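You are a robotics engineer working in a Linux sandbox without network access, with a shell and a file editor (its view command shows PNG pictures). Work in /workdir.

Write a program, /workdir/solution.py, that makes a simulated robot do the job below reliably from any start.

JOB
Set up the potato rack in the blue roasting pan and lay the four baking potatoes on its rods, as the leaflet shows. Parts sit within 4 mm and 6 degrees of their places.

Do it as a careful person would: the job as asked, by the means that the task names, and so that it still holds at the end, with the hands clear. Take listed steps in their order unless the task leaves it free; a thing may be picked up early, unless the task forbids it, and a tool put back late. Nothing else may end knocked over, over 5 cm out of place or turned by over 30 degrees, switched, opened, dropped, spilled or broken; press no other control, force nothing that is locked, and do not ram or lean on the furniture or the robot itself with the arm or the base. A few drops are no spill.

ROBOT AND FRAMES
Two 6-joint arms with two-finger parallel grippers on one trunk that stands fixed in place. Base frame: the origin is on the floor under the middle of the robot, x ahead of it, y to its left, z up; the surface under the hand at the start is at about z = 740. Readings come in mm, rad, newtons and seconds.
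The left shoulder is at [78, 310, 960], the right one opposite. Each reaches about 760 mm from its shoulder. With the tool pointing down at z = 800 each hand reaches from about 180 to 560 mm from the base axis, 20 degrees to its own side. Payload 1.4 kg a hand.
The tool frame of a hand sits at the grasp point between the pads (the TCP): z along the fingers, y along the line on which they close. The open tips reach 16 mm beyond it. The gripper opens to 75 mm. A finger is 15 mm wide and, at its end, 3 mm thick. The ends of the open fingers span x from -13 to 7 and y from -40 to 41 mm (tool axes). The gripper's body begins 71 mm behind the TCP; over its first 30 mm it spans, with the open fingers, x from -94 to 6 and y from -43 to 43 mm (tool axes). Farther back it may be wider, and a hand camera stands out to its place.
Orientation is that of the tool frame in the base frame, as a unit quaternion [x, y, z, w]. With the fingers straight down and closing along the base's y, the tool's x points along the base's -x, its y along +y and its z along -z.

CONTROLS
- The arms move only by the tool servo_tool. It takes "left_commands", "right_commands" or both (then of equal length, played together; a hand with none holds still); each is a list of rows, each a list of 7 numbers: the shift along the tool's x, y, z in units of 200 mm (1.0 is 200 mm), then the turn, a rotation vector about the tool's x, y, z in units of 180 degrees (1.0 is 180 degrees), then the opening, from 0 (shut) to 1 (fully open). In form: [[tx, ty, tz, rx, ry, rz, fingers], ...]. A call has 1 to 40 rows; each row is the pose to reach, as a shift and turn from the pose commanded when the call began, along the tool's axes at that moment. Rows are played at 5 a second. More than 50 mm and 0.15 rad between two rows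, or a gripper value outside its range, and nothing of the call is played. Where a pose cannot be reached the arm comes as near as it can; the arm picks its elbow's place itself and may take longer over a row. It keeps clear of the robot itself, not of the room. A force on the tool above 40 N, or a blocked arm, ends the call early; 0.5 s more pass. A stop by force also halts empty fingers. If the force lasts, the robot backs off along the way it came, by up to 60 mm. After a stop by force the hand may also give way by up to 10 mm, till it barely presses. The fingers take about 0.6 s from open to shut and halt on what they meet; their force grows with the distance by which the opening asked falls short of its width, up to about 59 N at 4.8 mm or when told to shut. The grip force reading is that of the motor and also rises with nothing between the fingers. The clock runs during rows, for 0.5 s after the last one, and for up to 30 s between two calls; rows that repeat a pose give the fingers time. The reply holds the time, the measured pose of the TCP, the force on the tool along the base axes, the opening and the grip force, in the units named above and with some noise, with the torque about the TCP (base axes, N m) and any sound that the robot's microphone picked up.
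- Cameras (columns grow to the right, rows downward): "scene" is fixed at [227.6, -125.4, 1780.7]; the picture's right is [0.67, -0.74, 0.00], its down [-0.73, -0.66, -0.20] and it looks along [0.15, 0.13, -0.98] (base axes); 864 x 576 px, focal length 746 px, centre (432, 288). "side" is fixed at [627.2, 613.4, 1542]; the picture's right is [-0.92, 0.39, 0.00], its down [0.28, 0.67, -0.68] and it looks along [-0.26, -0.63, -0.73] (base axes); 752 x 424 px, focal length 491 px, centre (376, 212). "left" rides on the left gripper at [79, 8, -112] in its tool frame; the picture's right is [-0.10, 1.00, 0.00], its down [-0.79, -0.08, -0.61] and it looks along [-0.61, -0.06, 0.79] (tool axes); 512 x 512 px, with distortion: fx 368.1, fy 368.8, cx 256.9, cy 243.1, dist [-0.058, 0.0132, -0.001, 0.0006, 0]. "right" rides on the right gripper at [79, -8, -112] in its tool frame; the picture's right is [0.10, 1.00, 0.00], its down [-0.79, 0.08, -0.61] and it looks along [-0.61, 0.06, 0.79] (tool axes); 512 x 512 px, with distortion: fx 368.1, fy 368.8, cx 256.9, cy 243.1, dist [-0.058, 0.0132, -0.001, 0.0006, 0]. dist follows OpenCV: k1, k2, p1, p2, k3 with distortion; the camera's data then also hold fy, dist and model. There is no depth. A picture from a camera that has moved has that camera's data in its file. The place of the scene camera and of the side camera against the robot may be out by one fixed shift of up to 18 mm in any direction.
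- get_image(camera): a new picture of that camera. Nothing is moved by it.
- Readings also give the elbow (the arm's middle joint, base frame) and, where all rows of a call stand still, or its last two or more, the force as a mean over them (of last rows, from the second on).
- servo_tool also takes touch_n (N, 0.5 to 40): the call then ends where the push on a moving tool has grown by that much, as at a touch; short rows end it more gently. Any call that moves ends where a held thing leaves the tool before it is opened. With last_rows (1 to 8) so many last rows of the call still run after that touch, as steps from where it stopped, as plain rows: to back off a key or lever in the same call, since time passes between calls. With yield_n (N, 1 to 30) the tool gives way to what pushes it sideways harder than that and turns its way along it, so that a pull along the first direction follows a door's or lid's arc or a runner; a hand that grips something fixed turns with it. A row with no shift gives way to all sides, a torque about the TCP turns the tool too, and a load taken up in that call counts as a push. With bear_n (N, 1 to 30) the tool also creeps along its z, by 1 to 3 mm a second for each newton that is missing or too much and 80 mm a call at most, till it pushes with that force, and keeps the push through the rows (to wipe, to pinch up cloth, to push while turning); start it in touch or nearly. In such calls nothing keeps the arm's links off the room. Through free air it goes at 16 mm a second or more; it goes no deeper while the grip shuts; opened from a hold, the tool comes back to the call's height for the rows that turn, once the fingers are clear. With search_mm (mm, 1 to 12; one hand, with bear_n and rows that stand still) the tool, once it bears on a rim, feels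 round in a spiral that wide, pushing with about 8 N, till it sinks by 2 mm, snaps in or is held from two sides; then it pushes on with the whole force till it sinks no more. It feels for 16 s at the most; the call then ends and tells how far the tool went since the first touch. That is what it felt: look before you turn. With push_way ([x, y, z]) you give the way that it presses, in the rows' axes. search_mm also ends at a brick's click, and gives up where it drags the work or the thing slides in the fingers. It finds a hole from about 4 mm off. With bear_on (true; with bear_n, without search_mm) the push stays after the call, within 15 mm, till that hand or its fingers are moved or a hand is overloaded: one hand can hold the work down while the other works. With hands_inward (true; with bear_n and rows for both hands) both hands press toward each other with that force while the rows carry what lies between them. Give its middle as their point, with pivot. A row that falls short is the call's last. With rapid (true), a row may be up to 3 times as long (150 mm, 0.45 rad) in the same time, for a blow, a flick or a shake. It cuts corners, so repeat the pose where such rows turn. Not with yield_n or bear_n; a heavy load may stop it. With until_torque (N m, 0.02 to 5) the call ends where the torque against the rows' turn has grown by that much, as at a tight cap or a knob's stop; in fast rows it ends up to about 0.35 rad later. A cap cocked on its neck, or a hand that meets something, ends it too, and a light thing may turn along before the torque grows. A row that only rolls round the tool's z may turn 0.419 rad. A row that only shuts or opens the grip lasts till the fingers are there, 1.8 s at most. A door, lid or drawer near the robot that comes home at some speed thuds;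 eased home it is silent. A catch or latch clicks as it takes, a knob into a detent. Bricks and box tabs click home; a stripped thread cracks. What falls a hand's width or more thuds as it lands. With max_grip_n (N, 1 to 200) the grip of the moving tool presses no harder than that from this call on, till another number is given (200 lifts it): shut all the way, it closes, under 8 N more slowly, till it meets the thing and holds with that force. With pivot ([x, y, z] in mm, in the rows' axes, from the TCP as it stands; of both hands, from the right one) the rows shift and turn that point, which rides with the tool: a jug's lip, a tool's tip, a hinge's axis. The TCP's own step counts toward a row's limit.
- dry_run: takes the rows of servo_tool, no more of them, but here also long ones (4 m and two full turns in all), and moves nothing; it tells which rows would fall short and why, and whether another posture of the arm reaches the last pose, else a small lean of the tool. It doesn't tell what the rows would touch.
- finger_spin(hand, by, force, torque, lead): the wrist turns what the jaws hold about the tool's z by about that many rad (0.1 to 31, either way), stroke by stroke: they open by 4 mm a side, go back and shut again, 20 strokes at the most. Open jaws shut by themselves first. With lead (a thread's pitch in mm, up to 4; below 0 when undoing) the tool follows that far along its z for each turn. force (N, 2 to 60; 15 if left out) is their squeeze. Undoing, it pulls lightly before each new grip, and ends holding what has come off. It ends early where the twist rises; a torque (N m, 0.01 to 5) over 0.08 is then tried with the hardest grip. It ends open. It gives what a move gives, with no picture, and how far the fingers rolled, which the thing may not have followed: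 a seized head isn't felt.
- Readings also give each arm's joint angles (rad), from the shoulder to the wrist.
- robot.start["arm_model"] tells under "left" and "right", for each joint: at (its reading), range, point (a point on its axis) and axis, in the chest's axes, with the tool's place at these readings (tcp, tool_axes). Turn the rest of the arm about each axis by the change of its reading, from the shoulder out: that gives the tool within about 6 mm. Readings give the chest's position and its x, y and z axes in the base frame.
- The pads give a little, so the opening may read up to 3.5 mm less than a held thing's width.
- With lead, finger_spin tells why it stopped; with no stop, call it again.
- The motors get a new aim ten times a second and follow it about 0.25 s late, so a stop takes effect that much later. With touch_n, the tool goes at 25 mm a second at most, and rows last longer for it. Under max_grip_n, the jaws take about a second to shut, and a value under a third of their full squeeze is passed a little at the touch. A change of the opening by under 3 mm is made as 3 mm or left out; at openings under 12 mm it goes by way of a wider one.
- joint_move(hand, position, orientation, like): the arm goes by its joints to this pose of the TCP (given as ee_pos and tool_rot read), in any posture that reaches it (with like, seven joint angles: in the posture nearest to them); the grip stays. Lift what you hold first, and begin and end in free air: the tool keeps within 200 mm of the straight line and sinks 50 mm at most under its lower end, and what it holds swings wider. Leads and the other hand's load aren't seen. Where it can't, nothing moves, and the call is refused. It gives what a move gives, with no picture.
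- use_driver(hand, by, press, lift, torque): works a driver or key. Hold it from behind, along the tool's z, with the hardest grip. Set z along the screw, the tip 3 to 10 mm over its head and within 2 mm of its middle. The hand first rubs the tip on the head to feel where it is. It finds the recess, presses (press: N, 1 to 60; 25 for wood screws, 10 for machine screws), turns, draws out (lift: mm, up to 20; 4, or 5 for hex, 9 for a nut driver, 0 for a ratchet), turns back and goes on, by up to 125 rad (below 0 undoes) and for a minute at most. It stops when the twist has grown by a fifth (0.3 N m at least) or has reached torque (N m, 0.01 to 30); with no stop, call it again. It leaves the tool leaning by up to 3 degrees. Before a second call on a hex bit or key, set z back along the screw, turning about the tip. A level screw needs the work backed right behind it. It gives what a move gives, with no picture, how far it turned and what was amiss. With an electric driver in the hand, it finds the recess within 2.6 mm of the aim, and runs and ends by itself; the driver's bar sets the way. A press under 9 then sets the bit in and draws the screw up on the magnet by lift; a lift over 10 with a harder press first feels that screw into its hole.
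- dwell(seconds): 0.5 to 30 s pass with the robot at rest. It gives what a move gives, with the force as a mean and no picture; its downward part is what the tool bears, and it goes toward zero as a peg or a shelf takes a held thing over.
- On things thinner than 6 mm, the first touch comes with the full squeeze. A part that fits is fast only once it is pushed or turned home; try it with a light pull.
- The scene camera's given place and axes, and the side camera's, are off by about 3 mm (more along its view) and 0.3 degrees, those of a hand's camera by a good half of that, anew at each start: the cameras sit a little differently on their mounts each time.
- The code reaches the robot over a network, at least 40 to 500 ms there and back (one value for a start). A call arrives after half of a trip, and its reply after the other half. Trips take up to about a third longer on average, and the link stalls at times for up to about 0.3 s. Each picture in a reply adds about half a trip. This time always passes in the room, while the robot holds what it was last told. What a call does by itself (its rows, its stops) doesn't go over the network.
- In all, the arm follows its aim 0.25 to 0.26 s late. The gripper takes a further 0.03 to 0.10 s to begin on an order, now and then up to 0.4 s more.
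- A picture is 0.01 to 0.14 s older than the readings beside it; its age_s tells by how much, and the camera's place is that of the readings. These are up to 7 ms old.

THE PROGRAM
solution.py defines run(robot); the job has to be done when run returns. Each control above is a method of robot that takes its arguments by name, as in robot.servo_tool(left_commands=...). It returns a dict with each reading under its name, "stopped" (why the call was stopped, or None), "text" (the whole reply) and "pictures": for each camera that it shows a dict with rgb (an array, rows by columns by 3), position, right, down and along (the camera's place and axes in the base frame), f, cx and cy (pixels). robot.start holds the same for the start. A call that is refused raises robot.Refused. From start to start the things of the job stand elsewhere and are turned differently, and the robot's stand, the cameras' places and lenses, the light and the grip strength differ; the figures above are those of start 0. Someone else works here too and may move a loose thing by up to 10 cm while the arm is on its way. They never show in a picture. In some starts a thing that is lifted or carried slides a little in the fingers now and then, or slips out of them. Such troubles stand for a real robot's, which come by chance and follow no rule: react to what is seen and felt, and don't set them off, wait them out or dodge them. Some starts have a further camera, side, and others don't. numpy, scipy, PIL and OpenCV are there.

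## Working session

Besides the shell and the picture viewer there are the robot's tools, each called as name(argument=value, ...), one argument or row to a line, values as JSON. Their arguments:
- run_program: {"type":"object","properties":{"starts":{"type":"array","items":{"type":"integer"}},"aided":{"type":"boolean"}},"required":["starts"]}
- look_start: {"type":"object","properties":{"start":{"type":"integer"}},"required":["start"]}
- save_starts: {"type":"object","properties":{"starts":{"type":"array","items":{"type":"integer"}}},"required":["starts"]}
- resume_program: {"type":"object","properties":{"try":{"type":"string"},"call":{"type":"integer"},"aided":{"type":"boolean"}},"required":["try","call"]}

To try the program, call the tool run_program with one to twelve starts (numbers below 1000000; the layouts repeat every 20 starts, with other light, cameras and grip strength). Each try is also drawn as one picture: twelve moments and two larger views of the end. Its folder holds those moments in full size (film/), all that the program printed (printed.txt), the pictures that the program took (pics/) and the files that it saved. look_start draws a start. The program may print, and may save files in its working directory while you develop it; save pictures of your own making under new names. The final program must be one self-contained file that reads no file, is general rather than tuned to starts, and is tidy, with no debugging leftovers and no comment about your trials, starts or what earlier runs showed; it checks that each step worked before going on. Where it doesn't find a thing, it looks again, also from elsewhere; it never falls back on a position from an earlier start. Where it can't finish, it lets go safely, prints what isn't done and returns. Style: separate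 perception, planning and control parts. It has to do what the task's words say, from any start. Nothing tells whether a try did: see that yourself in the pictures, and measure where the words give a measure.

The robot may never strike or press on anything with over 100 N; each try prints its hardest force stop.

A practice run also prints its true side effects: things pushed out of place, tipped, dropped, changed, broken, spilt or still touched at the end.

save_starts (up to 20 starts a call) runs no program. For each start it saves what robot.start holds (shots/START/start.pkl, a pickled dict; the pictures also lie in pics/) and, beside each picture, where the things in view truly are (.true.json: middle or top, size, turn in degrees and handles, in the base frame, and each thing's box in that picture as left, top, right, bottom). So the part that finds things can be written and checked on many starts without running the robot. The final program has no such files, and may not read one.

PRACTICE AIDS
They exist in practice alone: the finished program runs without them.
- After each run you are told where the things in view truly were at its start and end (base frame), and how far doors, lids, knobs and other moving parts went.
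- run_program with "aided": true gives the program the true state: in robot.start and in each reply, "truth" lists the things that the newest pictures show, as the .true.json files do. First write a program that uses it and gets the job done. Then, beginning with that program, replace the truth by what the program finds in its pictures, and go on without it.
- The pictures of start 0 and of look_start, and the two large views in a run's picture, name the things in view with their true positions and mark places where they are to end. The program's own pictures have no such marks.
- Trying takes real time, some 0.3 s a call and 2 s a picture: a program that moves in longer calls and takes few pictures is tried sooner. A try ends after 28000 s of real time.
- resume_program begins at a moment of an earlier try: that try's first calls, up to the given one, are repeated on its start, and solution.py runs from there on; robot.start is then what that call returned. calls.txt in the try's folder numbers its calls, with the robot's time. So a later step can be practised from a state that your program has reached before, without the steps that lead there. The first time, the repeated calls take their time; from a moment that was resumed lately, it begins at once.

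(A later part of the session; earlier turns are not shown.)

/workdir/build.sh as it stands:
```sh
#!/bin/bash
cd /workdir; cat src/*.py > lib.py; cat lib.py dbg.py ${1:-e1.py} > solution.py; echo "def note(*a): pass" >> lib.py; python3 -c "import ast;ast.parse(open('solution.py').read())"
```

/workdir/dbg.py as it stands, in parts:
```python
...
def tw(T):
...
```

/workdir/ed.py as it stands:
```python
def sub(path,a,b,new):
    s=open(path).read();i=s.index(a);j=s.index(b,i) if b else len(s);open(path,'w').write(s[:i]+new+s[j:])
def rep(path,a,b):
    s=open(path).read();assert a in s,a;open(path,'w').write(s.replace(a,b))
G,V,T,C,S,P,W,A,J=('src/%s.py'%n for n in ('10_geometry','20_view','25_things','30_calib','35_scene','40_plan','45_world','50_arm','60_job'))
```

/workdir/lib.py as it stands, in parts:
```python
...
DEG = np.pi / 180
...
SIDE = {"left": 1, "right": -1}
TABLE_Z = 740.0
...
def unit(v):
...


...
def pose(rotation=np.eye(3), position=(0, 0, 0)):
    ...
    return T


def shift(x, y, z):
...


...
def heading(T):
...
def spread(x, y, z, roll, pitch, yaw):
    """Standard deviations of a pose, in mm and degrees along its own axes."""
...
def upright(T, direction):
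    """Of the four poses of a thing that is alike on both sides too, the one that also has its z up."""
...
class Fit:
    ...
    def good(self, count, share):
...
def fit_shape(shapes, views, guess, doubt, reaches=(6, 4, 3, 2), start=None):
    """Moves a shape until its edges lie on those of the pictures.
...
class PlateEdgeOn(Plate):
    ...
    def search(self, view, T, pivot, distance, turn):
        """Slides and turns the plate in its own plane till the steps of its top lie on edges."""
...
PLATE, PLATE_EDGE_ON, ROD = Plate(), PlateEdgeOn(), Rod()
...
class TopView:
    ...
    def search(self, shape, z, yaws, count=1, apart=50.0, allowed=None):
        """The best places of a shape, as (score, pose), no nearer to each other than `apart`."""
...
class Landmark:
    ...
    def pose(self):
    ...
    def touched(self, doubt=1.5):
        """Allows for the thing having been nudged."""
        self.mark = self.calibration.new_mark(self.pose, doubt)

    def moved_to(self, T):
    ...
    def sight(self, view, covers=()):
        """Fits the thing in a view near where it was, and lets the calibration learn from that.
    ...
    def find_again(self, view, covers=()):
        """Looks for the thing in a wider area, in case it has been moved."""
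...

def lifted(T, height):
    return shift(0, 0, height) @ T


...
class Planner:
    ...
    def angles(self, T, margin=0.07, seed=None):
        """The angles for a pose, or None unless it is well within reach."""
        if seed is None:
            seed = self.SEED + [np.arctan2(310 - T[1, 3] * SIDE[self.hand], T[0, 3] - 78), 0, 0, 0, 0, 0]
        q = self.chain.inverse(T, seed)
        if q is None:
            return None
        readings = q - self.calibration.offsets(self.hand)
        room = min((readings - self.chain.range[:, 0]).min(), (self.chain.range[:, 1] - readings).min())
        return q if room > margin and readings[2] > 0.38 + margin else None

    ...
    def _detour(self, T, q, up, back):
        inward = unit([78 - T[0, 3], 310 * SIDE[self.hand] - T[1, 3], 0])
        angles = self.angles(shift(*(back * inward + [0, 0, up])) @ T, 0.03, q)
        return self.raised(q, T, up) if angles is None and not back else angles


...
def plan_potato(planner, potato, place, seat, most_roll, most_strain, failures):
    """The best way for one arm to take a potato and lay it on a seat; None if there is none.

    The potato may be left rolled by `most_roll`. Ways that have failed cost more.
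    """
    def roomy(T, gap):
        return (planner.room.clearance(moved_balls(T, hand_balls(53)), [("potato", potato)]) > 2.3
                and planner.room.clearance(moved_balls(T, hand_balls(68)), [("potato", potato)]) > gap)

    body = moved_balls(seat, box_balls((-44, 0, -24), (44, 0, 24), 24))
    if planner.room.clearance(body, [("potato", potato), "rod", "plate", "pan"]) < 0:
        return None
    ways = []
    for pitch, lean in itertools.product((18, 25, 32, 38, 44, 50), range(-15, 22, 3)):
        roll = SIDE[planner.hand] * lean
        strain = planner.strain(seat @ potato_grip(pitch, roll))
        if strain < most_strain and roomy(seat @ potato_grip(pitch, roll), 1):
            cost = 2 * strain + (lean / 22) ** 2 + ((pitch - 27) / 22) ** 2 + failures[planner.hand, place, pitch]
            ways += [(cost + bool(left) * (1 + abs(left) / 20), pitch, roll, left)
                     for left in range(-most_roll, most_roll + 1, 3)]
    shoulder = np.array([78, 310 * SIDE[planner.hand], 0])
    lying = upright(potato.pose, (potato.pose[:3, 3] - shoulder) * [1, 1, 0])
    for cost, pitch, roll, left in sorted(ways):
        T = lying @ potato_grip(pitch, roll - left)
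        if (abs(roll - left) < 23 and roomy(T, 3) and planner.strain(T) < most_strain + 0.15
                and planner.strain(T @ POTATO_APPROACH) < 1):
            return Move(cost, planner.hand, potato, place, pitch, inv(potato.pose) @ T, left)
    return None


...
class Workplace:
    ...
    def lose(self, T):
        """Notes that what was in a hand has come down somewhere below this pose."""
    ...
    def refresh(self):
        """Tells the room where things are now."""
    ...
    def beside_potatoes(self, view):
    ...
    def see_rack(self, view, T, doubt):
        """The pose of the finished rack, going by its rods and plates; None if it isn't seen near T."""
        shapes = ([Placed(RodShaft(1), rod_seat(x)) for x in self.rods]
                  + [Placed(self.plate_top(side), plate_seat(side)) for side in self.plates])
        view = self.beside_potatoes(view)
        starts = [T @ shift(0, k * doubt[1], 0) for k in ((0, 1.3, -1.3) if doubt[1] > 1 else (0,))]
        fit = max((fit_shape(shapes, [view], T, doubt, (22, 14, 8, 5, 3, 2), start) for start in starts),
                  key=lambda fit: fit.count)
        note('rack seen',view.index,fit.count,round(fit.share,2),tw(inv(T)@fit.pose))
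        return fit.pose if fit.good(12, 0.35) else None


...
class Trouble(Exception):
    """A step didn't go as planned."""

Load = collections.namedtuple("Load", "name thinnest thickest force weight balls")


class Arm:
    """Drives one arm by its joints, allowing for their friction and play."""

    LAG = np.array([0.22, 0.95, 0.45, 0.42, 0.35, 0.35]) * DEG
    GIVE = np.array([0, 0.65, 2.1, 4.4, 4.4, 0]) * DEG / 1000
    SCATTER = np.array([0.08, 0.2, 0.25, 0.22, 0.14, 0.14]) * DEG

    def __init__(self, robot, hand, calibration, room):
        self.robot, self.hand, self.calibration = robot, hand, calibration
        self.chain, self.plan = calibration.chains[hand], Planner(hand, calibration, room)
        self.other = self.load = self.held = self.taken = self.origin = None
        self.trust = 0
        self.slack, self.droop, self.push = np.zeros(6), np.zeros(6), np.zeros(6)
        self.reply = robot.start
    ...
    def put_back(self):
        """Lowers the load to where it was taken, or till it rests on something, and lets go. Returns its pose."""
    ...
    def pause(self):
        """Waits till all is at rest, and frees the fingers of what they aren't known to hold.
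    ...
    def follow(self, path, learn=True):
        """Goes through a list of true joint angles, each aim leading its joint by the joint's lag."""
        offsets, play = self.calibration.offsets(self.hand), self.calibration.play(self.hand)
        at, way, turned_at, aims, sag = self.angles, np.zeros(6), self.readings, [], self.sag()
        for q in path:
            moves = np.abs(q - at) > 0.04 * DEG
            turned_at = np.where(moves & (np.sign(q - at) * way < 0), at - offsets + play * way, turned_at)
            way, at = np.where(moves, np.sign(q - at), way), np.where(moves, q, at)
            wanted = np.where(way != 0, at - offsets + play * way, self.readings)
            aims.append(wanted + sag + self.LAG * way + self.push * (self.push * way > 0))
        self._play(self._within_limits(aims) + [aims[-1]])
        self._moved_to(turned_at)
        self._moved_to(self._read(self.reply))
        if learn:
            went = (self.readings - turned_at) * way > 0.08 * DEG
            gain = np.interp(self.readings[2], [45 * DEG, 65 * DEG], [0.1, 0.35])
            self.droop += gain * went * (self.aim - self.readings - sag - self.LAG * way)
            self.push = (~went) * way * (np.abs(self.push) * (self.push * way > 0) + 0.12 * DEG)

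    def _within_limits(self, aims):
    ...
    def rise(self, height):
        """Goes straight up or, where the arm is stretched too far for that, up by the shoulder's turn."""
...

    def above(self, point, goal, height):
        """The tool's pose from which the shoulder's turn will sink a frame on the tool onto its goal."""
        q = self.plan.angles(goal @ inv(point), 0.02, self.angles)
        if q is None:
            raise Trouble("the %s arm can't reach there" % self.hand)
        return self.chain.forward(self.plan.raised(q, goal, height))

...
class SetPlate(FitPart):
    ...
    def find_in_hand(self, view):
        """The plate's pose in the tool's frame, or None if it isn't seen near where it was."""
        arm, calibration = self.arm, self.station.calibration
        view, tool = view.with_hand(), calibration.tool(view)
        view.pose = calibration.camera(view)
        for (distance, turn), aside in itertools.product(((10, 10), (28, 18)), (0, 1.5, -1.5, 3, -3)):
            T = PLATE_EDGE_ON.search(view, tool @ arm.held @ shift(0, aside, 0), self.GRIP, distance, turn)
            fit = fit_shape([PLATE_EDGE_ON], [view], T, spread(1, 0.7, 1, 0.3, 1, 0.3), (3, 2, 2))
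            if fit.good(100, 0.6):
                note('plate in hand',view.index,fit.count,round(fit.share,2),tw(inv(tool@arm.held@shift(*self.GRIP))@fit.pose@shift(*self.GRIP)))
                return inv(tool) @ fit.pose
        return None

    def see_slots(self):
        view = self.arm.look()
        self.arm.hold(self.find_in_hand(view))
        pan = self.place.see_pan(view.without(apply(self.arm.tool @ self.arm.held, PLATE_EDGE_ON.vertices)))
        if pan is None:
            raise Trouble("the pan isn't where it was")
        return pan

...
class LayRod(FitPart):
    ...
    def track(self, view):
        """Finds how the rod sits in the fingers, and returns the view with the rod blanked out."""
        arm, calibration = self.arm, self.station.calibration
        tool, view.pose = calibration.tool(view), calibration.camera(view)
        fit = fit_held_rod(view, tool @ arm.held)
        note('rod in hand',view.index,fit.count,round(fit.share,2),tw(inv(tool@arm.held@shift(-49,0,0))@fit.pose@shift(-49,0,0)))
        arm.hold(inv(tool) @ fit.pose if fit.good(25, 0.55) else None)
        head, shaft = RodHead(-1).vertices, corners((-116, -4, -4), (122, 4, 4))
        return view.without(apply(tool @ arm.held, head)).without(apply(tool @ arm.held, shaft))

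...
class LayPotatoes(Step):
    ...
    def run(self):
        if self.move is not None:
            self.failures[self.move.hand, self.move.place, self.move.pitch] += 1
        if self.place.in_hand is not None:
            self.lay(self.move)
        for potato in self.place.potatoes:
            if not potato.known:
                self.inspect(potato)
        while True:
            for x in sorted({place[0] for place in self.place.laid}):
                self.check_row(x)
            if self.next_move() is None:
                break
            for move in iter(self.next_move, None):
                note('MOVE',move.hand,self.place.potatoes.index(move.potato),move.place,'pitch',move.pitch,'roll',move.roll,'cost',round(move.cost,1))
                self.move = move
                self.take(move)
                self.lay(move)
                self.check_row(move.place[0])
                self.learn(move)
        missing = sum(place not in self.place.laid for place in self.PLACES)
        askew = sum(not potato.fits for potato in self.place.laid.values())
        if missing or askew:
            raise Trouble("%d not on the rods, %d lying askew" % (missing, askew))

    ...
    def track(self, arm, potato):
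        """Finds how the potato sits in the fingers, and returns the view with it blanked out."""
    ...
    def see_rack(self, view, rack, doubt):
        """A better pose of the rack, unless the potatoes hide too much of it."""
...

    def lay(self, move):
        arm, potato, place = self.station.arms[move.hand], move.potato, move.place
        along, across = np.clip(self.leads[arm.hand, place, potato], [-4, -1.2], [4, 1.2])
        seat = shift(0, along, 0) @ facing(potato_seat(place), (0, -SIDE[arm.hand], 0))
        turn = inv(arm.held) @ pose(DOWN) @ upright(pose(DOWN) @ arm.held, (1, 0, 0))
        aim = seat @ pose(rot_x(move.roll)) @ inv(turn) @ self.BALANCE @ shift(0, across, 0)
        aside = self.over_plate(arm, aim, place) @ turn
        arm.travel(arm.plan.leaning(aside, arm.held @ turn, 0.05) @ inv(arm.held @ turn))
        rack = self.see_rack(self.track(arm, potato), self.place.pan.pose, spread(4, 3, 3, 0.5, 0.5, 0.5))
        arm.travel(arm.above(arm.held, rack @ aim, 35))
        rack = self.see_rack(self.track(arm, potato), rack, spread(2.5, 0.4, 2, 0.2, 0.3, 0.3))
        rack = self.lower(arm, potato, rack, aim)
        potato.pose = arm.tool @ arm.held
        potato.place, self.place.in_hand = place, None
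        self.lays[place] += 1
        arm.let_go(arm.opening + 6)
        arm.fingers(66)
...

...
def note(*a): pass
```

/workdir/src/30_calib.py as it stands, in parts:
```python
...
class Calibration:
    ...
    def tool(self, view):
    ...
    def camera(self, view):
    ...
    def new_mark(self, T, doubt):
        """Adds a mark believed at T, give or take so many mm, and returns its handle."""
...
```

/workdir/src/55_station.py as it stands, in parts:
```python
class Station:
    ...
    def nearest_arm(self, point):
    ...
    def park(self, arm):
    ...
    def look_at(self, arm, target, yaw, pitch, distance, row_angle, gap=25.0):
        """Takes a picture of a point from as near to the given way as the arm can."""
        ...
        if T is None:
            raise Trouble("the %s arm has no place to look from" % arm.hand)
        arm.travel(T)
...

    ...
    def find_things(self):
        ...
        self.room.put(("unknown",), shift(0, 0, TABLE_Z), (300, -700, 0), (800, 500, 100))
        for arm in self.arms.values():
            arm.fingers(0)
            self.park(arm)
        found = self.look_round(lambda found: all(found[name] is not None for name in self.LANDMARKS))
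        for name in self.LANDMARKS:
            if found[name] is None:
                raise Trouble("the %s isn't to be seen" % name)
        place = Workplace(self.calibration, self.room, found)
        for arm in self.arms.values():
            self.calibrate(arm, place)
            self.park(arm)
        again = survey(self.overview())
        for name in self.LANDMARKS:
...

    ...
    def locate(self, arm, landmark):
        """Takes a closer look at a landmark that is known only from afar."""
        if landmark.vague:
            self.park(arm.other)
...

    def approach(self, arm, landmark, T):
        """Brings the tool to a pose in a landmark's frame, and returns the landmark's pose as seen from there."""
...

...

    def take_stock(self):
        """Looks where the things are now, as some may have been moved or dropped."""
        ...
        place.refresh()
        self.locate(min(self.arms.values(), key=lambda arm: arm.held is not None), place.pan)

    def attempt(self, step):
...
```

```bash
cd /workdir && python3 - <<'E'
exec(open('ed.py').read())
ST='src/55_station.py'
rep(A,'''    SCATTER = np.array([0.08''','''    MOST_DROOP = np.array([0.35, 1.0, 1.2, 1.0, 0.8, 0.45]) * DEG
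    SCATTER = np.array([0.08''')
rep(A,'''            self.droop += gain * went * (self.aim - self.readings - sag - self.LAG * way)
            self.push = (~went) * way * (np.abs(self.push) * (self.push * way > 0) + 0.12 * DEG)
''','''            droop = self.droop + gain * went * (self.aim - self.readings - sag - self.LAG * way)
            push = np.abs(self.push) * (self.push * way > 0) + 0.12 * DEG
            self.droop = np.clip(droop, -self.MOST_DROOP, self.MOST_DROOP)
            self.push = (~went) * way * np.minimum(push, 0.72 * DEG)
''')
rep(C,'''        self.mark = self.calibration.new_mark(self.pose, doubt)
''','''        if not self.vague:
            self.mark = self.calibration.new_mark(self.pose, doubt)
''')
sub(ST,'        if landmark.vague:','    def approach(','''        if not landmark.vague:
            return
        place, middle = self.place, landmark.pose[:3, 3]
        covers = place.rack().values() if landmark is place.pan else ()
        self.park(arm.other)
        for yaw in (heading(landmark.pose), bearing(arm.hand, middle), bearing(arm.hand, middle) - 30 * SIDE[arm.hand]):
            with contextlib.suppress(NoViewpoint):
                view = place.beside_potatoes(self.look_at(arm, middle, yaw, 5, 340, 9))
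                if landmark.sight(view, covers) is not None or landmark.find_again(view, covers) is not None:
                    place.refresh()
                    return
        raise Trouble("the %s isn't to be seen" % landmark.name)

''')
rep(ST,'raise Trouble("the %s arm has no place to look from"','raise NoViewpoint("the %s arm has no place to look from"')
rep(A,'''

Load = collections''','''

class NoViewpoint(Trouble):
    """An arm can't bring its camera to where it should look from."""


Load = collections''')
rep(P,'''def lifted(T, height):''','''def from_shoulder(hand, point):
    """The level way from an arm's shoulder to a point."""
    return np.array([point[0] - 78, point[1] - 310 * SIDE[hand], 0])


def bearing(hand, point):
    x, y, _ = from_shoulder(hand, point)
    return np.arctan2(y, x) / DEG


def lifted(T, height):''')
rep(P,'''[np.arctan2(310 - T[1, 3] * SIDE[self.hand], T[0, 3] - 78), 0, 0, 0, 0, 0]''','''[-SIDE[self.hand] * bearing(self.hand, T[:3, 3]) * DEG, 0, 0, 0, 0, 0]''')
rep(P,'''unit([78 - T[0, 3], 310 * SIDE[self.hand] - T[1, 3], 0])''','''-unit(from_shoulder(self.hand, T[:3, 3]))''')
rep(P,'''    shoulder = np.array([78, 310 * SIDE[planner.hand], 0])
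    lying = upright(potato.pose, (potato.pose[:3, 3] - shoulder) * [1, 1, 0])
''','''    lying = upright(potato.pose, from_shoulder(planner.hand, potato.pose[:3, 3]))
''')
sub(ST,'        for arm in self.arms.values():\n            lost, arm.trust','    def take_stock(','''        for arm in self.arms.values():
            lost, arm.trust = arm.pause(), arm.trust - 1
            if lost is not None:
                self.place.lose(lost)
            arm.rise_clear()
        for arm in sorted(self.arms.values(), key=lambda arm: arm.load is not None):
            if arm.load is not None and arm.trust <= 0:
                self.place.lose(arm.put_back())
                arm.rise_clear()
            self.park(arm)

''')
rep(A,'''    def above(self, point''','''    def rise_clear(self):
        if self.tool[2, 3] < TABLE_Z + 130:
            self.rise(50)

    def above(self, point''')
rep(ST,'''        self.locate(min(self.arms.values(), key=lambda arm: arm.held is not None), place.pan)
''','''        nearest = self.nearest_arm(place.pan.pose[:3, 3])
        arm = nearest if nearest.held is None else nearest.other
        self.locate(arm, place.pan)
        self.park(arm)
''')
rep(W,'''        return fit.pose if fit.good(12, 0.35) else None''','''        return fit.pose if fit.good(12, 0.35) and norm(fit.pose[:3, 3] - T[:3, 3]) < 12 else None''')
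rep(J,'''            self.lay(self.move)
''','''            self.lay(self.move, pan_is_sure=True)
''')
rep(J,'def lay(self, move):','def lay(self, move, pan_is_sure=False):')
rep(J,'''        rack = self.see_rack(self.track(arm, potato), self.place.pan.pose, spread(4, 3, 3, 0.5, 0.5, 0.5))
''','''        rack = self.place.see_rack(self.track(arm, potato), self.place.pan.pose, spread(4, 3, 3, 0.5, 0.5, 0.5))
        if rack is None and not pan_is_sure:
            raise Trouble("the rack isn't where it was")
        rack = self.place.pan.pose if rack is None else rack
''')
rep(J,'fit.good(25, 0.55)','fit.good(25, 0.4)')
sub(J,'        view.pose = calibration.camera(view)\n        for (distance','    def see_slots(','''        view.pose, fits = calibration.camera(view), []
        for (distance, turn), aside in itertools.product(((10, 10), (28, 18)), (0, 1.5, -1.5, 3, -3)):
            T = PLATE_EDGE_ON.search(view, tool @ arm.held @ shift(0, aside, 0), self.GRIP, distance, turn)
            fits.append(fit_shape([PLATE_EDGE_ON], [view], T, spread(1, 0.7, 1, 0.3, 1, 0.3), (3, 2, 2)))
            if fits[-1].good(100, 0.6):
                break
        fit = max(fits, key=lambda fit: fit.count * fit.share)
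        note('plate in hand',view.index,fit.count,round(fit.share,2),tw(inv(tool@arm.held@shift(*self.GRIP))@fit.pose@shift(*self.GRIP)))
        return inv(tool) @ fit.pose if fit.good(100, 0.48) else None

''')
E
./build.sh e7.py; for s in 1 4; do grep -v "^   fit" runs/034_start$s/log.txt | grep -A9 "INJECT drop" | grep -v "^potato\|^rack" | cut -c1-130 | head -16; done
```

```text
INJECT drop left [608. 273. 814.]
TROUBLE the potatoes injected 102
inspect 106 [-4.36  0.28  0.19 13.05  0.35 -4.53]
inspect 107 [-0.79 -2.15 -0.47 12.98 -0.26  2.53]
inspect 108 [  -1.07    3.52    2.74   -2.02   26.08 -174.82]
MOVE left 0 (-38, 52) pitch 44 roll 0 cost 0.7
--
INJECT drop left [548.  58. 863.]
TROUBLE the potatoes injected 114
inspect 118 [-1.03 -2.15 -0.7  12.98 -0.25  2.5 ]
inspect 119 [-1.75  0.57 -0.14 27.18 -0.76  3.23]
inspect 120 [  -1.18    3.53    2.95   -3.31   37.75 -175.  ]
MOVE left 1 (-38, 52) pitch 50 roll 0 cost 1.8
TROUBLE the potatoes the potato isn't where it was 123
inspect 127 [-1.09 -1.61 -1.41 13.05 -0.38  2.68]
INJECT drop right [615. -27. 853.]
TROUBLE the potatoes injected 79
inspect 79 [-0.34 -4.57 -0.03 12.99 -0.41  3.98]
inspect 80 [  -0.26   -3.89   -0.3    -0.36  -20.15 -176.62]
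inspect 81 [ -1.94  -2.7    0.13   0.03  20.32 178.27]
inspect 82 [  0.98  -0.79  -0.6  -16.64  -2.96   5.6 ]
MOVE right 3 (-38, 52) pitch 38 roll 0 cost 0.2
INJECT potato [-0.  0.  0.]
--
INJECT drop right [529. -21. 866.]
TROUBLE the potatoes injected 98
inspect 102 [-0.32 -4.87 -0.09 12.98 -0.41  4.03]
inspect 103 [  -0.09   -3.91    0.02   -0.32  -20.16 -176.7 ]
inspect 104 [ -1.75  -2.83   0.58   0.07  20.32 178.21]
MOVE left 1 (38, 52) pitch 38 roll 0 cost 1.7
INJECT pan [-12. -44.   2.]Traceback (most recent call last):
  File "<stdin>", line 12, in <module>
  File "<string>", line 4, in rep
AssertionError:         self.mark = self.calibration.new_mark(self.pose, doubt)
```

run_program(
  starts=[1,4,6,7,9],
  aided=true,
)

```text
start 1: the program ran to its end; ended at 1015 s after 586 calls; force stops 0; side effects: none; picture: runs/035_start1/film.png
truly, at the start (base frame, mm): roasting pan middle [585.0, 0.0, 754.0], turned -90.0 degrees; notched plate middle [394.0, 27.0, 772.0], turned -80.0 degrees; notched plate middle [441.0, 35.0, 772.0], turned -80.0 degrees; rack rod middle [490.0, -190.0, 762.0], turned 11.0 degrees; rack rod middle [496.0, -223.0, 762.0], turned 11.0 degrees; rack rod middle [502.0, -255.0, 762.0], turned 11.0 degrees; rack rod middle [508.0, -287.0, 762.0], turned 11.0 degrees; baking potato middle [484.0, 190.0, 760.0], turned -6.0 degrees; baking potato middle [486.0, 288.0, 760.0], turned 175.0 degrees; baking potato middle [611.0, 200.0, 760.0], turned -178.0 degrees; baking potato middle [610.0, 278.0, 760.0], turned 7.0 degrees; spacer sleeve middle [430.0, -480.0, 761.0], turned -90.0 degrees; spacer sleeve middle [430.0, -550.0, 761.0], turned -90.0 degrees; ricing disc middle [530.0, -450.0, 761.0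], turned -90.0 degrees; disc rest middle [530.0, -450.0, 750.0], turned -90.0 degrees; press plunger middle [530.0, -550.0, 797.0], turned -90.0 degrees
truly, at the end (base frame, mm): roasting pan middle [585.0, 0.0, 754.0], turned -90.0 degrees; notched plate middle [584.0, 110.0, 770.0], turned 0.0 degrees; notched plate middle [584.0, -110.0, 770.0], turned 180.0 degrees; rack rod middle [563.0, -1.0, 788.0], turned 90.0 degrees; rack rod middle [529.0, 0.0, 788.0], turned 90.0 degrees; rack rod middle [640.0, 0.0, 788.0], turned 90.0 degrees; rack rod middle [605.0, -1.0, 788.0], turned 90.0 degrees; baking potato middle [484.0, 190.0, 760.0], turned -6.0 degrees; baking potato middle [617.0, -27.0, 808.0], turned 91.0 degrees; baking potato middle [547.0, 50.0, 808.0], turned 93.0 degrees; baking potato middle [610.0, 278.0, 760.0], turned 7.0 degrees; spacer sleeve middle [430.0, -480.0, 761.0], turned -90.0 degrees; spacer sleeve middle [430.0, -550.0, 761.0], turned -90.0 degrees; ricing disc middle [530.0, -450.0, 761.0], turned -90.0 degrees; disc rest middle [530.0, -450.0, 750.0], turned -90.0 degrees; press plunger middle [530.0, -550.0, 797.0], turned -90.0 degrees
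INJECT holder [-76. -39.  -0.]
Trouble with the right plate: the holder isn't where it was
INJECT pan [-27.   6.  -0.]
Trouble with the left plate: the pan isn't where it was
INJECT rest [ 58. -12.  -2.]
Trouble with rod 1: the rest isn't where it was
INJECT pan [-28.  25.   6.]
Trouble with rod 2: the pan isn't where it was
Trouble with rod 2: the pan isn't to be seen
INJECT drop left [628.  47. 860.]
Trouble with the potatoes: injected
INJECT drop left [625.  46. 863.]
Trouble with the potatoes: injected
INJECT potato [ 0.  0. -0.]
INJECT pan [-23.  21.   6.]
Trouble with the potatoes: the rack isn't where it was
Trouble with the potatoes: the pan isn't to be seen
Trouble with the potatoes: 2 not on the rods, 1 lying askew
Trouble with the potatoes: 2 not on the rods, 1 lying askew
Trouble with the potatoes: 2 not on the rods, 1 lying askew
Trouble with the potatoes: 2 not on the rods, 1 lying askew
Trouble with the potatoes: 2 not on the rods, 1 lying askew
Trouble with the potatoes: 2 not on the rods, 1 lying askew
Trouble with the potatoes: 2 not on the rods, 1 lying askew
Trouble with the potatoes: 2 not on the rods, 1 lying askew
left to do 1
FINAL -6,25,0/1/42 -76,-2,0/3/1 70,25,0/1/42 0,-2,0/3/1

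start 4: the program ran to its end; ended at 1293 s after 800 calls; force stops 0; side effects: none; picture: runs/035_start4/film.png
truly, at the start (base frame, mm): roasting pan middle [564.0, -57.0, 754.0], turned -93.0 degrees; notched plate middle [390.0, -11.0, 772.0], turned -92.0 degrees; notched plate middle [438.0, -13.0, 772.0], turned -92.0 degrees; rack rod middle [539.0, -283.0, 762.0], turned -12.0 degrees; rack rod middle [532.0, -315.0, 762.0], turned -12.0 degrees; rack rod middle [525.0, -347.0, 762.0], turned -12.0 degrees; rack rod middle [518.0, -380.0, 762.0], turned -12.0 degrees; baking potato middle [484.0, 140.0, 760.0], turned -6.0 degrees; baking potato middle [486.0, 238.0, 760.0], turned 175.0 degrees; baking potato middle [611.0, 150.0, 760.0], turned -178.0 degrees; baking potato middle [610.0, 228.0, 760.0], turned 7.0 degrees; spacer sleeve middle [430.0, -530.0, 761.0], turned -90.0 degrees; spacer sleeve middle [430.0, -600.0, 761.0], turned -90.0 degrees; ricing disc middle [530.0, -500.0, 761.0], turned -90.0 degrees; press plunger middle [530.0, -600.0, 797.0], turned -90.0 degrees; disc rest middle [530.0, -500.0, 750.0], turned -90.0 degrees
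truly, at the end (base frame, mm): roasting pan middle [564.0, -57.0, 754.0], turned -93.0 degrees; notched plate middle [571.0, 53.0, 770.0], turned -3.0 degrees; notched plate middle [558.0, -167.0, 770.0], turned 177.0 degrees; rack rod middle [544.0, -56.0, 788.0], turned 87.0 degrees; rack rod middle [509.0, -54.0, 788.0], turned 87.0 degrees; rack rod middle [620.0, -60.0, 788.0], turned 87.0 degrees; rack rod middle [585.0, -58.0, 788.0], turned 87.0 degrees; baking potato middle [605.0, -8.0, 808.0], turned 90.0 degrees; baking potato middle [600.0, -112.0, 808.0], turned 89.0 degrees; baking potato middle [525.0, -107.0, 808.0], turned 89.0 degrees; baking potato middle [530.0, -3.0, 808.0], turned -91.0 degrees; spacer sleeve middle [430.0, -530.0, 761.0], turned -90.0 degrees; spacer sleeve middle [430.0, -600.0, 761.0], turned -90.0 degrees; ricing disc middle [530.0, -500.0, 761.0], turned -90.0 degrees; disc rest middle [530.0, -500.0, 750.0], turned -90.0 degrees; rod rest middle [528.0, -332.0, 751.0], turned -102.0 degrees
INJECT holder [-18.  36.  -2.]
Trouble with the right plate: the holder isn't where it was
INJECT pan [ -3. -55.   3.]
Trouble with the right plate: the pan isn't where it was
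INJECT pan [  3. -41.   8.]
Trouble with rod 2: the pan isn't where it was
Trouble with rod 2: the pan isn't to be seen
INJECT rest [26. 31. -4.]
Trouble with rod 3: the rest isn't where it was
INJECT drop right [617. -16. 861.]
Trouble with the potatoes: injected
INJECT pan [ -8. -27.   0.]
Trouble with the potatoes: the right arm can't reach there
Trouble with the potatoes: the pan isn't to be seen
INJECT potato [ 0.  0. -0.]
INJECT drop left [489. 228. 821.]
Trouble with the potatoes: injected
Trouble with the potatoes: the potato doesn't come down between the rods
left to do 0
FINAL 1,-1,0/2/3 0,-1,0/3/3 2,0,0/2/3 1,0,0/2/3

start 6: the program ran to its end; ended at 1337 s after 697 calls; force stops 0; side effects: none; picture: runs/035_start6/film.png
truly, at the start (base frame, mm): roasting pan middle [523.0, -8.0, 754.0], turned -88.0 degrees; notched plate middle [329.0, -19.0, 772.0], turned -92.0 degrees; notched plate middle [377.0, -21.0, 772.0], turned -92.0 degrees; rack rod middle [500.0, -204.0, 762.0], turned 2.0 degrees; rack rod middle [501.0, -237.0, 762.0], turned 2.0 degrees; rack rod middle [502.0, -270.0, 762.0], turned 2.0 degrees; rack rod middle [504.0, -303.0, 762.0], turned 2.0 degrees; baking potato middle [434.0, 190.0, 760.0], turned -6.0 degrees; baking potato middle [436.0, 288.0, 760.0], turned 175.0 degrees; baking potato middle [561.0, 200.0, 760.0], turned -178.0 degrees; baking potato middle [560.0, 278.0, 760.0], turned 7.0 degrees; plate holder middle [353.0, -20.0, 749.0], turned -92.0 degrees; rod rest middle [502.0, -254.0, 751.0], turned -88.0 degrees
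truly, at the end (base frame, mm): roasting pan middle [523.0, -8.0, 754.0], turned -88.0 degrees; notched plate middle [518.0, 102.0, 770.0], turned 2.0 degrees; notched plate middle [525.0, -118.0, 770.0], turned -178.0 degrees; rack rod middle [501.0, -10.0, 788.0], turned 92.0 degrees; rack rod middle [466.0, -11.0, 788.0], turned 92.0 degrees; rack rod middle [577.0, -7.0, 788.0], turned 92.0 degrees; rack rod middle [543.0, -8.0, 788.0], turned 92.0 degrees; baking potato middle [483.0, 44.0, 808.0], turned -86.0 degrees; baking potato middle [563.0, -58.0, 808.0], turned 93.0 degrees; baking potato middle [559.0, 46.0, 808.0], turned 95.0 degrees; baking potato middle [485.0, -61.0, 808.0], turned -86.0 degrees; spacer sleeve middle [380.0, -480.0, 761.0], turned -90.0 degrees; spacer sleeve middle [380.0, -550.0, 761.0], turned -90.0 degrees; ricing disc middle [480.0, -450.0, 761.0], turned -90.0 degrees; disc rest middle [480.0, -450.0, 750.0], turned -90.0 degrees; press plunger middle [480.0, -550.0, 797.0], turned -90.0 degrees
INJECT holder [ 6. 64.  1.]
Trouble with the right plate: the plate has slid in the fingers
solution.py:1088: RuntimeWarning: covariance is not symmetric positive-semidefinite.
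  offsets = np.random.default_rng(0).multivariate_normal(np.zeros(6), doubt / 3, 6)
Trouble with the right plate: the fingers didn't get hold of the plate
INJECT pan [-30.  -3.  -7.]
Trouble with rod 1: the pan isn't where it was
Trouble with rod 1: the pan isn't to be seen
INJECT rest [ 17. -19.  -5.]
Trouble with rod 2: the rest isn't where it was
INJECT drop left [566. 194. 818.]
Trouble with the potatoes: injected
INJECT pan [-36.  -2.  -4.]
INJECT drop left [535. -62. 860.]
Trouble with the potatoes: injected
Trouble with the potatoes: the pan isn't to be seen
INJECT potato [ 2. 30. -5.]
Trouble with the potatoes: the potato isn't where it was
Trouble with the potatoes: the potato isn't where it was
Trouble with the potatoes: the potato isn't where it was
left to do 0
FINAL 0,1,0/1/2 0,1,0/3/2 -2,0,0/2/3 0,1,0/2/4

start 7: the program ran to its end; ended at 1328 s after 776 calls; force stops 0; side effects: none; picture: runs/035_start7/film.png
truly, at the start (base frame, mm): roasting pan middle [574.0, -107.0, 754.0], turned -94.0 degrees; notched plate middle [384.0, -150.0, 772.0], turned -85.0 degrees; notched plate middle [432.0, -146.0, 772.0], turned -85.0 degrees; rack rod middle [517.0, -319.0, 762.0], turned -3.0 degrees; rack rod middle [516.0, -352.0, 762.0], turned -3.0 degrees; rack rod middle [514.0, -384.0, 762.0], turned -3.0 degrees; rack rod middle [512.0, -417.0, 762.0], turned -3.0 degrees; baking potato middle [484.0, 90.0, 760.0], turned -6.0 degrees; baking potato middle [486.0, 188.0, 760.0], turned 175.0 degrees; baking potato middle [611.0, 100.0, 760.0], turned -178.0 degrees; baking potato middle [610.0, 178.0, 760.0], turned 7.0 degrees; plate holder middle [408.0, -148.0, 749.0], turned -85.0 degrees; rod rest middle [515.0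, -369.0, 751.0], turned -93.0 degrees; spacer sleeve middle [430.0, -580.0, 761.0], turned -90.0 degrees; ricing disc middle [530.0, -550.0, 761.0], turned -90.0 degrees; disc rest middle [530.0, -550.0, 750.0], turned -90.0 degrees
truly, at the end (base frame, mm): roasting pan middle [574.0, -107.0, 754.0], turned -94.0 degrees; notched plate middle [581.0, 3.0, 770.0], turned -4.0 degrees; notched plate middle [565.0, -217.0, 770.0], turned 176.0 degrees; rack rod middle [553.0, -105.0, 788.0], turned 86.0 degrees; rack rod middle [518.0, -103.0, 788.0], turned 86.0 degrees; rack rod middle [629.0, -111.0, 788.0], turned 86.0 degrees; rack rod middle [593.0, -108.0, 788.0], turned 86.0 degrees; baking potato middle [618.0, -54.0, 807.0], turned 88.0 degrees; baking potato middle [608.0, -164.0, 808.0], turned 88.0 degrees; baking potato middle [532.0, -158.0, 808.0], turned 87.0 degrees; baking potato middle [539.0, -53.0, 808.0], turned -92.0 degrees; spacer sleeve middle [430.0, -580.0, 761.0], turned -90.0 degrees; rod rest middle [514.0, -370.0, 751.0], turned -92.0 degrees; spacer sleeve middle [430.0, -650.0, 761.0], turned -90.0 degrees; ricing disc middle [530.0, -550.0, 761.0], turned -90.0 degrees; disc rest middle [530.0, -550.0, 750.0], turned -90.0 degrees
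INJECT pan [-15. -22.  10.]
Trouble with the right plate: the pan isn't where it was
INJECT holder [-33.  31.   7.]
Trouble with the left plate: the holder isn't where it was
Trouble with the left plate: the left arm has no place to look from
Trouble with the left plate: the plate isn't seen to be in its seat
INJECT rest [-76. -25.   7.]
Trouble with rod 2: the rest isn't where it was
INJECT pan [-15. -46.   3.]
Trouble with rod 3: the pan isn't where it was
Trouble with rod 3: the pan isn't to be seen
INJECT drop right [470.  93. 820.]
Trouble with the potatoes: injected
INJECT pan [  9. -35.   7.]
INJECT drop right [606. -64. 866.]
Trouble with the potatoes: injected
Trouble with the potatoes: the pan isn't to be seen
INJECT potato [ 0. -0.  0.]
Trouble with the potatoes: 0 not on the rods, 1 lying askew
Trouble with the potatoes: 0 not on the rods, 1 lying askew
Trouble with the potatoes: 0 not on the rods, 1 lying askew
Trouble with the potatoes: 0 not on the rods, 1 lying askew
Trouble with the potatoes: 0 not on the rods, 1 lying askew
Trouble with the potatoes: 0 not on the rods, 1 lying askew
Trouble with the potatoes: 0 not on the rods, 1 lying askew
Trouble with the potatoes: 0 not on the rods, 1 lying askew
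Trouble with the potatoes: 0 not on the rods, 1 lying askew
left to do 1
FINAL 0,-2,0/2/2 2,4,-1/2/21 0,-2,0/1/3 -1,-1,0/2/3

start 9: the program ran to its end; ended at 1289 s after 670 calls; force stops 0; side effects: none; picture: runs/035_start9/film.png
truly, at the start (base frame, mm): roasting pan middle [585.0, 50.0, 754.0], turned -90.0 degrees; notched plate middle [395.0, -10.0, 772.0], turned -102.0 degrees; notched plate middle [442.0, -20.0, 772.0], turned -102.0 degrees; rack rod middle [497.0, -172.0, 762.0], turned 11.0 degrees; rack rod middle [503.0, -204.0, 762.0], turned 11.0 degrees; rack rod middle [510.0, -237.0, 762.0], turned 11.0 degrees; rack rod middle [516.0, -269.0, 762.0], turned 11.0 degrees; baking potato middle [484.0, 240.0, 760.0], turned -6.0 degrees; baking potato middle [486.0, 338.0, 760.0], turned 175.0 degrees; baking potato middle [611.0, 250.0, 760.0], turned -178.0 degrees; baking potato middle [610.0, 328.0, 760.0], turned 7.0 degrees; spacer sleeve middle [430.0, -430.0, 761.0], turned -90.0 degrees; spacer sleeve middle [430.0, -500.0, 761.0], turned -90.0 degrees; ricing disc middle [530.0, -400.0, 761.0], turned -90.0 degrees; press plunger middle [530.0, -500.0, 797.0], turned -90.0 degrees; disc rest middle [530.0, -400.0, 750.0], turned -90.0 degrees
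truly, at the end (base frame, mm): roasting pan middle [585.0, 50.0, 754.0], turned -90.0 degrees; notched plate middle [584.0, 160.0, 770.0], turned 0.0 degrees; notched plate middle [585.0, -60.0, 770.0], turned 180.0 degrees; rack rod middle [563.0, 49.0, 788.0], turned 90.0 degrees; rack rod middle [529.0, 50.0, 788.0], turned 90.0 degrees; rack rod middle [640.0, 52.0, 788.0], turned 90.0 degrees; rack rod middle [605.0, 51.0, 788.0], turned 90.0 degrees; baking potato middle [546.0, 101.0, 808.0], turned -89.0 degrees; baking potato middle [624.0, -2.0, 808.0], turned 93.0 degrees; baking potato middle [624.0, 102.0, 808.0], turned 92.0 degrees; baking potato middle [546.0, -1.0, 808.0], turned -87.0 degrees; spacer sleeve middle [430.0, -430.0, 761.0], turned -90.0 degrees; spacer sleeve middle [430.0, -500.0, 761.0], turned -90.0 degrees; ricing disc middle [530.0, -400.0, 761.0], turned -90.0 degrees; press plunger middle [530.0, -500.0, 797.0], turned -90.0 degrees; disc rest middle [530.0, -400.0, 750.0], turned -90.0 degrees
INJECT holder [-80.  49.   3.]
Trouble with the right plate: the holder isn't where it was
INJECT pan [-26.  -4.   0.]
Trouble with the left plate: the pan isn't where it was
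INJECT rest [ 11. -60.  -9.]
Trouble with rod 1: the rest isn't where it was
INJECT pan [-19. -35.  -4.]
Trouble with rod 1: the pan isn't where it was
Trouble with rod 1: the pan isn't to be seen
Trouble with rod 4: the rod has slid in the fingers
INJECT drop left [473. 342. 818.]
Trouble with the potatoes: injected
INJECT potato [-56. -77.   3.]
Trouble with the potatoes: the potato isn't where it was
INJECT drop left [618. -12. 871.]
Trouble with the potatoes: injected
INJECT pan [-16. -26.  -7.]
Trouble with the potatoes: the rack isn't where it was
Trouble with the potatoes: the pan isn't to be seen
Trouble with the potatoes: the left arm can't reach there
left to do 0
FINAL 1,0,0/3/2 1,0,0/2/4 -1,1,0/3/3 -1,-1,0/1/4
```

```bash
cd /workdir && grep -l "^class Landmark" src/* && python3 - <<'E'
exec(open('ed.py').read())
ST='src/55_station.py'
rep(S,'''        self.mark = self.calibration.new_mark(self.pose, doubt)
''','''        if not self.vague:
            self.mark = self.calibration.new_mark(self.pose, doubt)
''')
rep(S,'multivariate_normal(np.zeros(6), doubt / 3, 6)','multivariate_normal(np.zeros(6), doubt / 3, 6, "ignore")')
sub(ST,'        if landmark.vague:','    def approach(','''        if not landmark.vague:
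            return
        place, middle = self.place, landmark.pose[:3, 3]
        covers = place.rack().values() if landmark is place.pan else ()
        self.park(arm.other)
        for yaw in (heading(landmark.pose), bearing(arm.hand, middle), bearing(arm.hand, middle) - 30 * SIDE[arm.hand]):
            with contextlib.suppress(NoViewpoint):
                view = place.beside_potatoes(self.look_at(arm, middle, yaw, 5, 340, 9))
                if landmark.sight(view, covers) is not None or landmark.find_again(view, covers) is not None:
                    place.refresh()
                    return
        raise Trouble("the %s isn't to be seen" % landmark.name)

''')
rep(ST,'raise Trouble("the %s arm has no place to look from"','raise NoViewpoint("the %s arm has no place to look from"')
rep(A,'''

Load = collections''','''

class NoViewpoint(Trouble):
    """An arm can't bring its camera to where it should look from."""


Load = collections''')
rep(P,'''def lifted(T, height):''','''def from_shoulder(hand, point):
    """The level way from an arm's shoulder to a point."""
    return np.array([point[0] - 78, point[1] - 310 * SIDE[hand], 0])


def bearing(hand, point):
    x, y, _ = from_shoulder(hand, point)
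    return np.arctan2(y, x) / DEG


def lifted(T, height):''')
rep(P,'''[np.arctan2(310 - T[1, 3] * SIDE[self.hand], T[0, 3] - 78), 0, 0, 0, 0, 0]''','''[-SIDE[self.hand] * bearing(self.hand, T[:3, 3]) * DEG, 0, 0, 0, 0, 0]''')
rep(P,'''unit([78 - T[0, 3], 310 * SIDE[self.hand] - T[1, 3], 0])''','''-unit(from_shoulder(self.hand, T[:3, 3]))''')
rep(P,'''    shoulder = np.array([78, 310 * SIDE[planner.hand], 0])
    lying = upright(potato.pose, (potato.pose[:3, 3] - shoulder) * [1, 1, 0])
''','''    lying = upright(potato.pose, from_shoulder(planner.hand, potato.pose[:3, 3]))
''')
sub(ST,'        for arm in self.arms.values():\n            lost, arm.trust','    def take_stock(','''        for arm in self.arms.values():
            lost, arm.trust = arm.pause(), arm.trust - 1
            if lost is not None:
                self.place.lose(lost)
            arm.rise_clear()
        for arm in sorted(self.arms.values(), key=lambda arm: arm.load is not None):
            if arm.load is not None and arm.trust <= 0:
                self.place.lose(arm.put_back())
                arm.rise_clear()
            self.park(arm)

''')
rep(A,'''    def above(self, point''','''    def rise_clear(self):
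        if self.tool[2, 3] < TABLE_Z + 130:
            self.rise(50)

    def above(self, point''')
rep(ST,'''        self.locate(min(self.arms.values(), key=lambda arm: arm.held is not None), place.pan)
''','''        nearest = self.nearest_arm(place.pan.pose[:3, 3])
        arm = nearest if nearest.held is None else nearest.other
        self.locate(arm, place.pan)
        self.park(arm)
''')
rep(W,'''        return fit.pose if fit.good(12, 0.35) else None''','''        return fit.pose if fit.good(12, 0.35) and norm(fit.pose[:3, 3] - T[:3, 3]) < 12 else None''')
rep(J,'''            self.lay(self.move)
''','''            self.lay(self.move, pan_is_sure=True)
''')
rep(J,'def lay(self, move):','def lay(self, move, pan_is_sure=False):')
rep(J,'''        rack = self.see_rack(self.track(arm, potato), self.place.pan.pose, spread(4, 3, 3, 0.5, 0.5, 0.5))
''','''        rack = self.place.see_rack(self.track(arm, potato), self.place.pan.pose, spread(4, 3, 3, 0.5, 0.5, 0.5))
        if rack is None and not pan_is_sure:
            raise Trouble("the rack isn't where it was")
        rack = self.place.pan.pose if rack is None else rack
''')
rep(J,'fit.good(25, 0.55)','fit.good(25, 0.4)')
sub(J,'        view.pose = calibration.camera(view)\n        for (distance','    def see_slots(','''        view.pose, fits = calibration.camera(view), []
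        for (distance, turn), aside in itertools.product(((10, 10), (28, 18)), (0, 1.5, -1.5, 3, -3)):
            T = PLATE_EDGE_ON.search(view, tool @ arm.held @ shift(0, aside, 0), self.GRIP, distance, turn)
            fits.append(fit_shape([PLATE_EDGE_ON], [view], T, spread(1, 0.7, 1, 0.3, 1, 0.3), (3, 2, 2)))
            if fits[-1].good(100, 0.6):
                break
        fit = max(fits, key=lambda fit: fit.count * fit.share)
        note('plate in hand',view.index,fit.count,round(fit.share,2),tw(inv(tool@arm.held@shift(*self.GRIP))@fit.pose@shift(*self.GRIP)))
        return inv(tool) @ fit.pose if fit.good(100, 0.48) else None

''')
print('all applied')
E
./build.sh e7.py; grep -v "^   fit" runs/035_start9/log.txt | grep -B3 "rod has slid" | cut -c1-130;  grep -v "^   fit" runs/035_start9/log.txt | grep -B8 "can't reach" | cut -c1-130; grep -v "^   fit" runs/035_start7/log.txt | grep -B7 "seen to be in its seat" | cut -c1-130;  grep -v "^   fit" runs/035_start7/log.txt | awk '/INJECT drop right .606/{f=1} f' | grep -E "MOVE|laid|inspect|TROUB" | cut -c1-130 | head -14;  grep -v "^   fit" runs/035_start6/log.txt | awk '/INJECT potato/{f=1} f' | cut -c1-130 | head -22
```

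```text
src/35_scene.py
all applied
aligned 1 -22 [-0.34 -2.51 19.66  0.19 -0.35 -0.19] ('TRUE', [23.0, 0.0, 67.0], 0, 31)
  sank 19.7 18.8 0.0
rod in hand 61 46 0.51 [-0.29 -0.02  0.06 -0.    0.1   0.  ]
TROUBLE rod 4 the rod has slid in the fingers 62
inspect 108 [-0.23 -0.31 -1.45  5.84 -0.49 -7.01]
inspect 109 [-1.    0.53 -0.13 13.01  0.39 -4.25]
inspect 110 [  0.16   2.08   0.18  -0.76  19.8  173.99]
rack seen 111 199 0.9 [ 0.79 -0.16 -0.41 -0.1   0.16  0.3 ]
potato 111 True [-0.31  1.04  0.13 -0.5  -0.35 -0.6 ]
laid 111 (38, 52) [11.63  7.13 -5.94] [ -1.08 -29.51  -0.06] False ('TRUE', [-2.0, -29.0, 0.0], -4, 9)
MOVE left 2 (38, 52) pitch 38 roll 0 cost 1.2
potato 112 True [ 5.51 -7.48  3.15  0.47  0.17  1.06]
TROUBLE the potatoes the left arm can't reach there 113
  sunk 6.5 24.2
plate in hand 25 125 0.64 [ 0.19 -0.19 -2.6   0.39 12.65 -0.24]
  sunk 6.0 13.7
seated [ 2.74 -0.3   5.81  0.11 -0.55 -0.08] [2.1, -1.0, -1.1]
left False ('TRUE', [0.3, 110.3, 42.0], 1, 9)
left False ('TRUE', [0.3, 110.3, 42.0], 1, 9)
left False ('TRUE', [0.3, 110.3, 42.0], 1, 9)
TROUBLE the left plate the plate isn't seen to be in its seat 29
TROUBLE the potatoes injected 93
MOVED pan [-4.63 35.84  0.    0.    0.   -6.91]
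TROUBLE the potatoes the pan isn't to be seen 94
inspect 94 [ 3.22  1.2   0.61 -3.45 -4.11  1.06]
inspect 95 [  -5.19   -2.29   -0.38   -0.52  -20.01 -175.36]
inspect 96 [-5.98  1.69  0.1  13.04  0.37 -4.84]
inspect 97 [  -5.64   -0.55   -0.04   -0.16  -20.32 -178.2 ]
MOVE right 0 (38, 52) pitch 44 roll 0 cost 1.1
laid 110 (38, 52) [-6.21 -3.12 -4.22] [ 3.1  -3.44 -1.12] False ('TRUE', [1.8, -4.1, -1.0], -4, 9)
MOVE right 0 (38, 52) pitch 44 roll 0 cost 1.4
laid 125 (38, 52) [-18.11  -0.88   1.32] [ 2.78  3.6  -0.77] False ('TRUE', [2.2, 3.9, -1.0], 2, 21)
MOVE left 1 (-38, 52) pitch 32 roll 0 cost 0.5
laid 134 (-38, 52) [-1.46  0.07  1.76] [ 1.28 -1.65 -0.75] True ('TRUE', [0.5, -2.5, 0.0], 2, 2)
MOVE right 1 (38, -52) pitch 25 roll 0 cost 0.3
INJECT potato [ 2. 30. -5.]
potato 96 True [  0.05 -29.5    7.2   -0.18   0.49   5.36]
potato 97 True [ 0.72 -0.52 -0.66 -0.03 -0.    0.06]
potato 98 True [ 0.84 -1.34  0.28  0.02 -0.21  0.51]
potato 99 True [-0.73 -0.11 -0.2  -0.06  0.34  0.07]
rack seen 99 202 0.92 [ 5.31 -0.1  -1.41 -0.09 -0.29 -0.01]
potato 100 True [ 0.17  0.05  0.05  0.06 -0.05 -0.02]
rack seen 100 124 0.8 [-0.92 -0.45 -0.48 -0.02  0.25  0.16]
potato 101 True [-0.52 -0.08 -0.17 -0.02  0.17  0.12]
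rack seen 101 228 0.84 [-0.31  0.81  0.97 -0.1  -0.28 -0.03]
potato 102 True [ 0.03  0.04  0.03  0.06  0.02 -0.05]
rack seen 102 230 0.83 [ 0.2   0.04  1.06  0.03 -0.15 -0.02]
aligned 1 59 [ 0.49 -0.15  2.37 -0.32 -0.18 -0.36]
sunk [-1.03 -0.85  2.69  0.06  0.32  0.46]
potato 103 True [ 1.18 -0.23 -3.84 -0.33  1.43  0.63]
settled [-0.31 -1.24 -1.18  0.93  3.94  1.84] ('TRUE', [-0.2, -0.3, 1.0], 3, 2)
rack seen 104 141 0.69 [ 3.94  1.22  1.79 -0.17  0.02 -0.12]
potato 104 True [ 0.76 -1.85  0.67 -1.9  -1.68  0.9 ]
laid 104 (38, 52) [-0.91  2.22  2.79] [ 3.07  0.55 -0.6 ] True ('TRUE', [-0.2, -0.3, 1.0], 3, 2)
MOVE left 3 (-38, 52) pitch 38 roll 12 cost 1.9
potato 105 True [-1.15  1.94  0.69  0.59  0.46  0.68]
potato 106 True [0.48 0.33 0.98 0.23 0.36 0.07]
```

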